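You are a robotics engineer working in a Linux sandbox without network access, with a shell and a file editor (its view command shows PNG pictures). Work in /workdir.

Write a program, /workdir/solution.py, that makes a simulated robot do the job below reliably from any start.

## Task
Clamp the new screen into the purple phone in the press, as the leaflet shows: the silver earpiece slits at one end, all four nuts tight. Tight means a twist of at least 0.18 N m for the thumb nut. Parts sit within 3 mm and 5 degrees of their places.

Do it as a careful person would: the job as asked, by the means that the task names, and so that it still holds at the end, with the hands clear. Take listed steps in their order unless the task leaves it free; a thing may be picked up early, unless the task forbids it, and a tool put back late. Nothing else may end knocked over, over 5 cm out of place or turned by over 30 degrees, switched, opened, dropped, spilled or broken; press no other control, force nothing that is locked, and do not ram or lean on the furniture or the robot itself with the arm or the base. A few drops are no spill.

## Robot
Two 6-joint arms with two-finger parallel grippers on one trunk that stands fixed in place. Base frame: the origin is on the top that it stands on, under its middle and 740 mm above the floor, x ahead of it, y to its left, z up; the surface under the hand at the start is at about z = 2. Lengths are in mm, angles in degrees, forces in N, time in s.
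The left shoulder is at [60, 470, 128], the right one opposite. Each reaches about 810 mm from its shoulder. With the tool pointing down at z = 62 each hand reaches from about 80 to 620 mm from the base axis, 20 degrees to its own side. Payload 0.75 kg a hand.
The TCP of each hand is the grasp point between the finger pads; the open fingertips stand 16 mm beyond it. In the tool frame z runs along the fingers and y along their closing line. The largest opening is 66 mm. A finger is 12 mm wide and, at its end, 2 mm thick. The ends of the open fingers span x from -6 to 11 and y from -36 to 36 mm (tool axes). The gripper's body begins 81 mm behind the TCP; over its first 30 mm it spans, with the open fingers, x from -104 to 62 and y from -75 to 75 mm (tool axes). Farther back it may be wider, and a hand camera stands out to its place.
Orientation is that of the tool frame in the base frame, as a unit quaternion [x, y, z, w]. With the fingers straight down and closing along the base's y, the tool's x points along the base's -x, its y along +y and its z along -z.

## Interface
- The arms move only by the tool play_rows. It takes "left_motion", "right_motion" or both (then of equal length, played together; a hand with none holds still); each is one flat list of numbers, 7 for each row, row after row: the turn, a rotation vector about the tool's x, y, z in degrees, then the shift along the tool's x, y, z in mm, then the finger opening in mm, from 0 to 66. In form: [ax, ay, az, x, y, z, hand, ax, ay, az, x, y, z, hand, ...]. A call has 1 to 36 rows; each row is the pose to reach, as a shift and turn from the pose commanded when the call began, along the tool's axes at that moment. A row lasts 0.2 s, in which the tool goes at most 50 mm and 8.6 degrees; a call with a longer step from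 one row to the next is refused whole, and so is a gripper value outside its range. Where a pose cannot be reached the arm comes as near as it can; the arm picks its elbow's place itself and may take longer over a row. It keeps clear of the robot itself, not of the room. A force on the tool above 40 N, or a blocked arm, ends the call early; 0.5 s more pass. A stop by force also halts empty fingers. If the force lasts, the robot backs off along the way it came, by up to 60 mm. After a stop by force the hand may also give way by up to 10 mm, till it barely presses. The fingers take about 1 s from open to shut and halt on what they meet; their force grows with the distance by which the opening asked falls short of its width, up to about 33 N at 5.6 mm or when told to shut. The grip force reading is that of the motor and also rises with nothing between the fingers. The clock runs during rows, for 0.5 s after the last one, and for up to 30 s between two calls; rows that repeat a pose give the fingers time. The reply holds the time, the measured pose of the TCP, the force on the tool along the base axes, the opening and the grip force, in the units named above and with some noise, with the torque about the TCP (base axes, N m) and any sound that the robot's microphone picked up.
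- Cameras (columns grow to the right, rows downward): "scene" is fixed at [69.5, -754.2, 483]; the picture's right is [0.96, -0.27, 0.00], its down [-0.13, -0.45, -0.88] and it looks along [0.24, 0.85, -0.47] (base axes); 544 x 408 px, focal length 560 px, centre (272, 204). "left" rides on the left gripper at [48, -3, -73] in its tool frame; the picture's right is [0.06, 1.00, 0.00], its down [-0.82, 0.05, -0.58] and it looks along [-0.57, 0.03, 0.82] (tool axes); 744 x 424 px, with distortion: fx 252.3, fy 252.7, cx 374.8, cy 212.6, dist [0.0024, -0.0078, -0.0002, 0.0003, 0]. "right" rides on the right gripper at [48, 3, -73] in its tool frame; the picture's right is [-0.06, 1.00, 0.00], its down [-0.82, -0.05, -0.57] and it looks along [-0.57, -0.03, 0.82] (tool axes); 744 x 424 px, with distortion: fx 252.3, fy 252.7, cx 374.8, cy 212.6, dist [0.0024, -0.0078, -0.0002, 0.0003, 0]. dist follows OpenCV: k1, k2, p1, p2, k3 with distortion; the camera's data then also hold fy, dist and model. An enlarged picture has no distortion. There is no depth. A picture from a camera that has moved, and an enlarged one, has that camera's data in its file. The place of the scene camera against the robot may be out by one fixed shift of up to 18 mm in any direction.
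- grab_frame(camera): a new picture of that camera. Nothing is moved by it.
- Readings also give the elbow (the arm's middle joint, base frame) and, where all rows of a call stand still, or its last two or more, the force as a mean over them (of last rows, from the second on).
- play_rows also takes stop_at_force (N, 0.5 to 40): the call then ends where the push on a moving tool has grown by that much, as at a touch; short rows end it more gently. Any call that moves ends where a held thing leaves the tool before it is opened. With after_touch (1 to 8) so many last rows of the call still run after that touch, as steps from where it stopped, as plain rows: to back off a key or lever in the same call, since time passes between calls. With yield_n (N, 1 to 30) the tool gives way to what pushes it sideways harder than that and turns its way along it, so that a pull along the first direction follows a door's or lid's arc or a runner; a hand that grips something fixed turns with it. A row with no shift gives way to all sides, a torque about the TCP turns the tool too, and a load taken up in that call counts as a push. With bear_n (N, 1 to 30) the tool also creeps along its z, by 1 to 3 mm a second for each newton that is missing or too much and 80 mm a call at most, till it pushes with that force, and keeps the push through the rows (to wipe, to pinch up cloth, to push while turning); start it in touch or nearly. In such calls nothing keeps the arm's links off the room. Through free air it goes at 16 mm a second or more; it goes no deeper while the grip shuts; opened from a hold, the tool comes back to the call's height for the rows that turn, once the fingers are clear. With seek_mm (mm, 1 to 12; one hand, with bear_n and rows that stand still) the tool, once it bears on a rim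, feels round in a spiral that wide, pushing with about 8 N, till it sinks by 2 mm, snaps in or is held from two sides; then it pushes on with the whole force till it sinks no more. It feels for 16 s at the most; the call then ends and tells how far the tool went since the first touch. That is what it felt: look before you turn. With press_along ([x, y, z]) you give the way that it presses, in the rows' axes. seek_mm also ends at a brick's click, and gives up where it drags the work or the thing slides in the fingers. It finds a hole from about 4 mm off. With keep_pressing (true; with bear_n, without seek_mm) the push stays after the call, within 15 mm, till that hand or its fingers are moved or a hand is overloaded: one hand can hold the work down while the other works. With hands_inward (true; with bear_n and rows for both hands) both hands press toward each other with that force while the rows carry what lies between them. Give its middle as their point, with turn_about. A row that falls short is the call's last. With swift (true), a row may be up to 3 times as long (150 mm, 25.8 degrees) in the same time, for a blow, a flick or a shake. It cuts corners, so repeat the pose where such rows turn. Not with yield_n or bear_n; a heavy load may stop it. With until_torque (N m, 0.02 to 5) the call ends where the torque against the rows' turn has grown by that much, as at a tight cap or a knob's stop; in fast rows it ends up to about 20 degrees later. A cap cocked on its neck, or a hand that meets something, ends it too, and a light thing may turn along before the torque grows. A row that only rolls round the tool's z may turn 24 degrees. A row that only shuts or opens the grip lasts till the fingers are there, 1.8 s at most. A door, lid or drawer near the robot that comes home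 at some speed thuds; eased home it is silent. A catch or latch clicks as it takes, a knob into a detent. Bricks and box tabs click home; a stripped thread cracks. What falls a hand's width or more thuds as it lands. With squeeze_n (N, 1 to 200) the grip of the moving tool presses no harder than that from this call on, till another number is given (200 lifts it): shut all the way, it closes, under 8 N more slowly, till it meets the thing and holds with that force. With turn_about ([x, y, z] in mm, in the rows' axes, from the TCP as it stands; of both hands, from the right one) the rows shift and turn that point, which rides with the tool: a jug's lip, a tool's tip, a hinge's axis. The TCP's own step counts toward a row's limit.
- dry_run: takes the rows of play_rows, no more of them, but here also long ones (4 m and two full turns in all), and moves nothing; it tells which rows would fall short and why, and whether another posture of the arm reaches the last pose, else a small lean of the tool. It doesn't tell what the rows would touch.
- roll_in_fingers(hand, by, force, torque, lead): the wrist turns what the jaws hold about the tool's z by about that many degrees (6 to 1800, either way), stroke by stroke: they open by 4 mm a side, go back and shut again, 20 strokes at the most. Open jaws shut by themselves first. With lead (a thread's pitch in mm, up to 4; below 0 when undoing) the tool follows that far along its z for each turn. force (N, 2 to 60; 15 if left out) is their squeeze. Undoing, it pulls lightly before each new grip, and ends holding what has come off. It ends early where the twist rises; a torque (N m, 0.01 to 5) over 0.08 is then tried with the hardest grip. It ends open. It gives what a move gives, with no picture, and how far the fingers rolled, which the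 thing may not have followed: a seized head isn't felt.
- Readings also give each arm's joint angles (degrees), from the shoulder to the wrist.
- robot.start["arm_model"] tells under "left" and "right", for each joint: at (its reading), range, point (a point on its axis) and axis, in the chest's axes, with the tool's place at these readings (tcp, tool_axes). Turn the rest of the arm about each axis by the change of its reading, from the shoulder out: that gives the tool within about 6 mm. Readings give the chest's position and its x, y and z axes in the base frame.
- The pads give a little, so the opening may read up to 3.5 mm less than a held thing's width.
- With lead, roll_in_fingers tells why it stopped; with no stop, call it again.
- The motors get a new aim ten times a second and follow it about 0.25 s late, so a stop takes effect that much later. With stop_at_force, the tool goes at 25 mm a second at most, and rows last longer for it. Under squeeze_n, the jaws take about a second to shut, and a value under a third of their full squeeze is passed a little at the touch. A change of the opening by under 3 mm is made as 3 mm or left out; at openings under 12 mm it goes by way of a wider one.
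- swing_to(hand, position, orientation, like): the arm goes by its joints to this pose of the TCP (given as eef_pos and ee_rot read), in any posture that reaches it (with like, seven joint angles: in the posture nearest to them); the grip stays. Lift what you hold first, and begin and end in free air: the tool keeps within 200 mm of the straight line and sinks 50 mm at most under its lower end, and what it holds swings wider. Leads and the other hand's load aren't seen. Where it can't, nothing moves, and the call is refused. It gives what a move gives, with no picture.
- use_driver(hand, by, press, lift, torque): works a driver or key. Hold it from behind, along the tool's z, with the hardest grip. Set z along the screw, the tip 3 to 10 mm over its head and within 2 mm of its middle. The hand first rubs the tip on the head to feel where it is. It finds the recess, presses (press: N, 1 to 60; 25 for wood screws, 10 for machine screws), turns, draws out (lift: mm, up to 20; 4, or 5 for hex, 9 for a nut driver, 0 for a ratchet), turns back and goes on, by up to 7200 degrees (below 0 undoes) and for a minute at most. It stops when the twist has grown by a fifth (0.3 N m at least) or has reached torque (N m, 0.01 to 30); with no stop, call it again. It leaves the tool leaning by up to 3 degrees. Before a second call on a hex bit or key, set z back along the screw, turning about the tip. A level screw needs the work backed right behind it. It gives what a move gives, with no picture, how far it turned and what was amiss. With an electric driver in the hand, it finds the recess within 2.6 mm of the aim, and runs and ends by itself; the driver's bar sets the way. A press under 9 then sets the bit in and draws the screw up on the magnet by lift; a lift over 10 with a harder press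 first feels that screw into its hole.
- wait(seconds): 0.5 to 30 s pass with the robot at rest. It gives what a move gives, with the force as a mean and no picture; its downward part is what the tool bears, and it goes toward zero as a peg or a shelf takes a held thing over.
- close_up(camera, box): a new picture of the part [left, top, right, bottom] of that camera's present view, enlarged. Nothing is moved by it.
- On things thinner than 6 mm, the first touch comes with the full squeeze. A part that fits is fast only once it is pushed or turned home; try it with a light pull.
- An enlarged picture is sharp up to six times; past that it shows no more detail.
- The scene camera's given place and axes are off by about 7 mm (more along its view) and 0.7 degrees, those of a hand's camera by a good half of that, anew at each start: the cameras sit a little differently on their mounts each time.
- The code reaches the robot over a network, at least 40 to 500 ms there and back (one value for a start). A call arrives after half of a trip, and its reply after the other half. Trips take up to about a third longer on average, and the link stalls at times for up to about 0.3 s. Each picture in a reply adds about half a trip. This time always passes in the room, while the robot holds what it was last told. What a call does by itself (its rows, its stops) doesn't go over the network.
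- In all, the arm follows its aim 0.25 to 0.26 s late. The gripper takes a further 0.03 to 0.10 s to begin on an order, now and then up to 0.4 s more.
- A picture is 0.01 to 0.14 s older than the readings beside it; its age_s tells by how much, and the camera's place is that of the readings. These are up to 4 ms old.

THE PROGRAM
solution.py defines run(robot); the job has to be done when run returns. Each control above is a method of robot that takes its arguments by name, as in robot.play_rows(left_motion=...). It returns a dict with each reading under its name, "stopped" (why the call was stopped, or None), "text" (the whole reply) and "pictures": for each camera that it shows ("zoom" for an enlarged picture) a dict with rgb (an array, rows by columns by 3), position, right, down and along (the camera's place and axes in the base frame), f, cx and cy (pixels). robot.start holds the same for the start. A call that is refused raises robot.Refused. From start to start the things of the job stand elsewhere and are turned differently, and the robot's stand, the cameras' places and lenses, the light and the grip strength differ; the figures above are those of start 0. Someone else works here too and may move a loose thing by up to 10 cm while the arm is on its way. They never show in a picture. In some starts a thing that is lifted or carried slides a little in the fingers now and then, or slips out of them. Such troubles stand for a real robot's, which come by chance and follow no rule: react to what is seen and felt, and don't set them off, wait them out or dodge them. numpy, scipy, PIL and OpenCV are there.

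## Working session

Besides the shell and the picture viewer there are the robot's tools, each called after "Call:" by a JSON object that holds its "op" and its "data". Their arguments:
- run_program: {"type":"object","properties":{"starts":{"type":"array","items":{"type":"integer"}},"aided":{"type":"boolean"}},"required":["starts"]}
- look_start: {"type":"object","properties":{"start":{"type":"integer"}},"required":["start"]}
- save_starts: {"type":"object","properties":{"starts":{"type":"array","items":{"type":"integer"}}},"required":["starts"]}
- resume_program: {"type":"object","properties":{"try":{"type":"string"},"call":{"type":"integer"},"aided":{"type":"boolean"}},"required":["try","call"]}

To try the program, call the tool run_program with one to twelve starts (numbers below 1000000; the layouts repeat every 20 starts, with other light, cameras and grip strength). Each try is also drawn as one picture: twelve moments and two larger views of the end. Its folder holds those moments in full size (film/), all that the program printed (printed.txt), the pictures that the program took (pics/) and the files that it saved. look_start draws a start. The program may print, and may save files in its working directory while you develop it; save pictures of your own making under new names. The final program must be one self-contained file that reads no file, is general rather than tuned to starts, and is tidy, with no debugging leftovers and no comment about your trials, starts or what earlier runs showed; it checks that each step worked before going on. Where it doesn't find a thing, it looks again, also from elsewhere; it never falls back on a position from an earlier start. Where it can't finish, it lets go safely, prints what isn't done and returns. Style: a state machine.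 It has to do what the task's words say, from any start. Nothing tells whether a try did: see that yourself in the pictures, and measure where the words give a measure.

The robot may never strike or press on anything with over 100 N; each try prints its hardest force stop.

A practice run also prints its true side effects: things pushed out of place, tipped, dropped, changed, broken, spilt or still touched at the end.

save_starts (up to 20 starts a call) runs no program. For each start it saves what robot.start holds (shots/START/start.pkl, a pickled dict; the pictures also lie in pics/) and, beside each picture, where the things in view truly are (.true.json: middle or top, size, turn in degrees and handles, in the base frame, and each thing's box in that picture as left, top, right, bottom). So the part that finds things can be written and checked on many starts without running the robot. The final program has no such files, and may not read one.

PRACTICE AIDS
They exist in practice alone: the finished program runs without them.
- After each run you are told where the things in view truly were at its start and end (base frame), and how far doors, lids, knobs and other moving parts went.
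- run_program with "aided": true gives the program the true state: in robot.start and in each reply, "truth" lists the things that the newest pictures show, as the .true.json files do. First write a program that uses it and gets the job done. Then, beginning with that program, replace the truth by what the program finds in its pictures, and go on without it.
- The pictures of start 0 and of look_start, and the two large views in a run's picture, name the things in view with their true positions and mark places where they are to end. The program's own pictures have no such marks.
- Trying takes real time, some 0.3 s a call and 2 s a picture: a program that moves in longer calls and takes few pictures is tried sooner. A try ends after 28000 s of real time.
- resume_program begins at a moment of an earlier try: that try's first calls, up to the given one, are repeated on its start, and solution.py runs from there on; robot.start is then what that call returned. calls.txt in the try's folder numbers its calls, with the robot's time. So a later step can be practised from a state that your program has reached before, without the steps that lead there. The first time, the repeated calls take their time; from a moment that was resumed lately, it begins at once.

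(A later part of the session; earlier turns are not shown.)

View /workdir/tmp/ends.png

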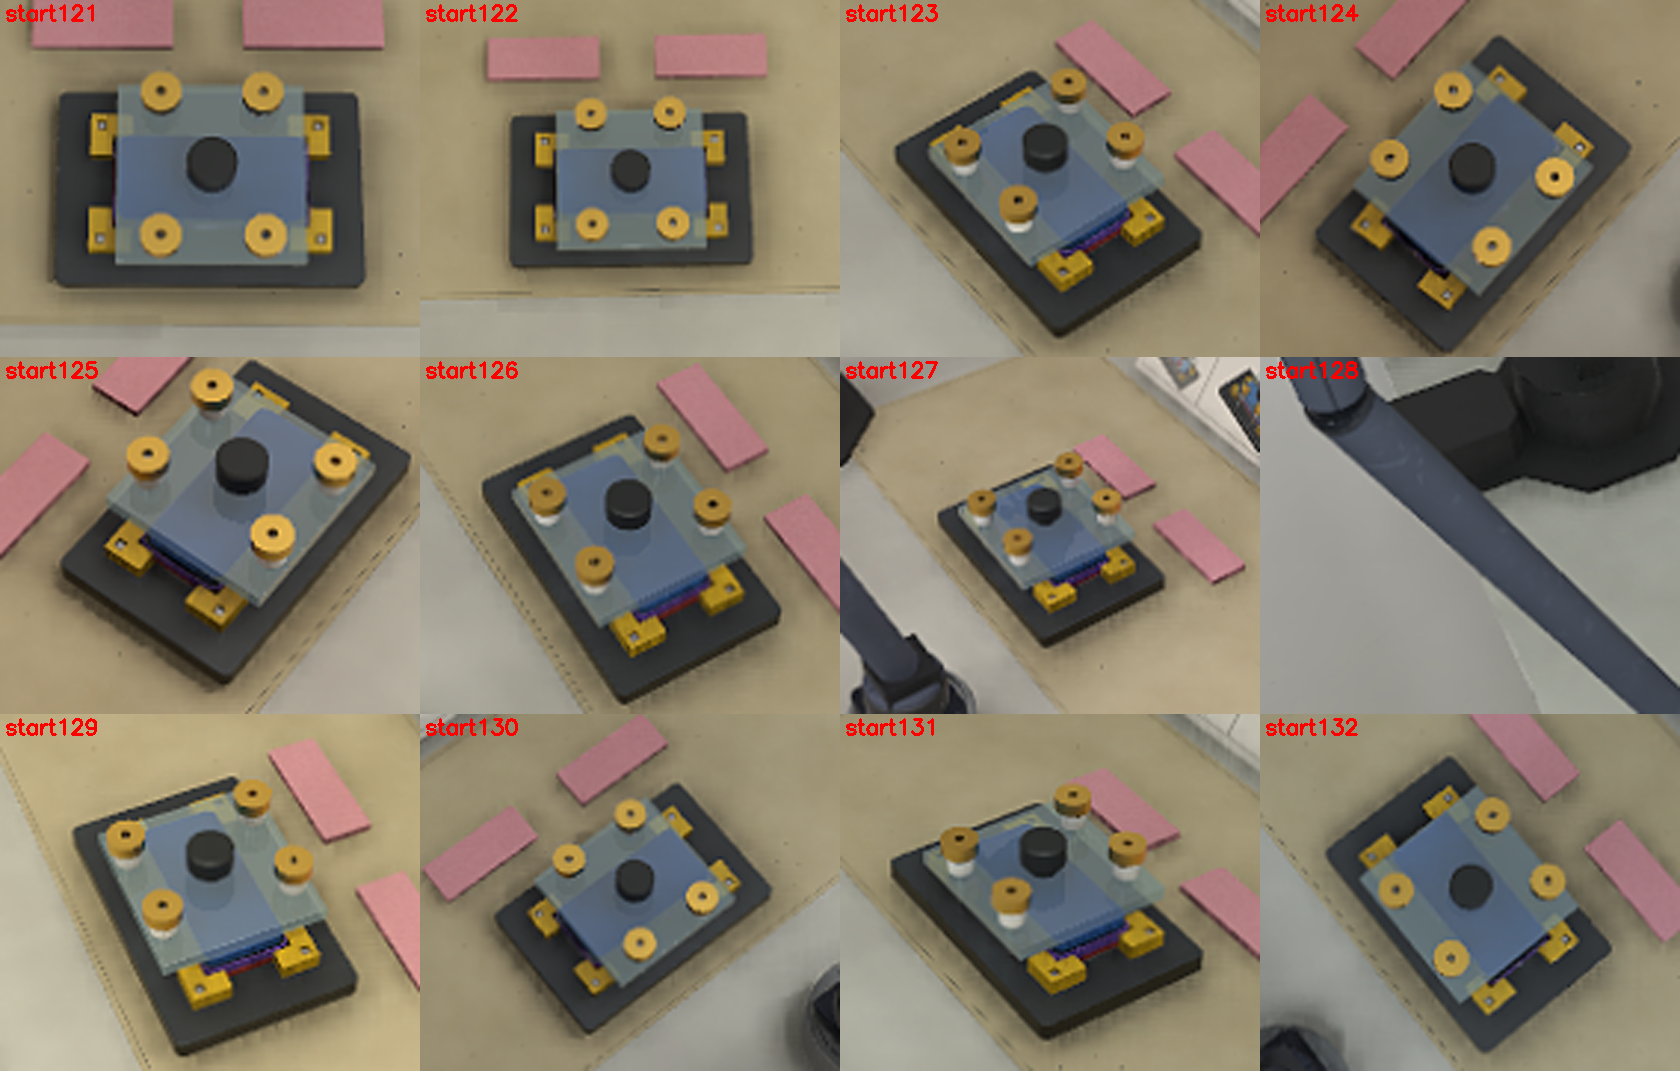

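View /workdir/runs/064_start128/film.png

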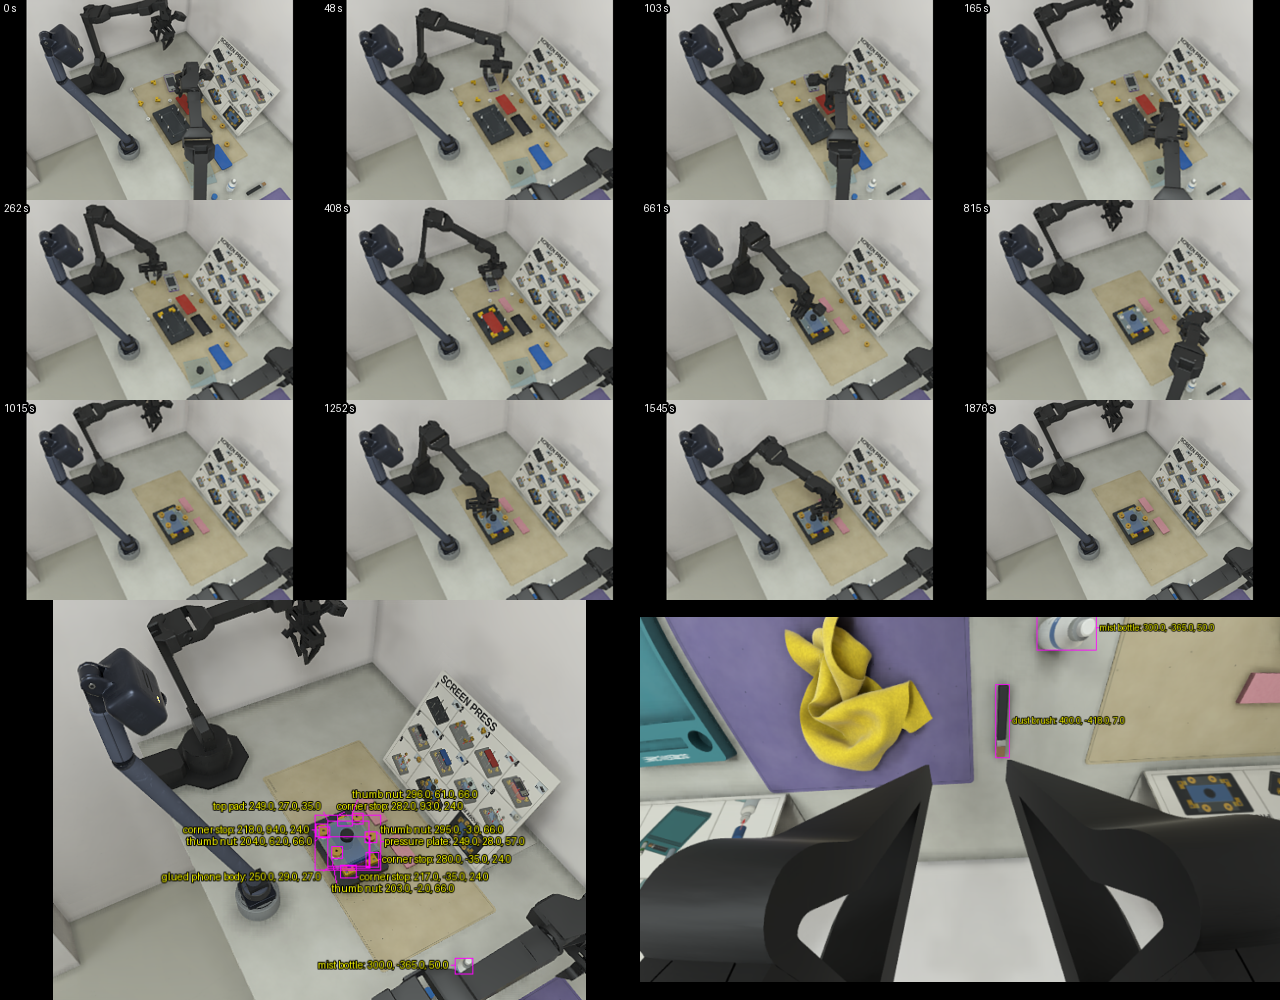

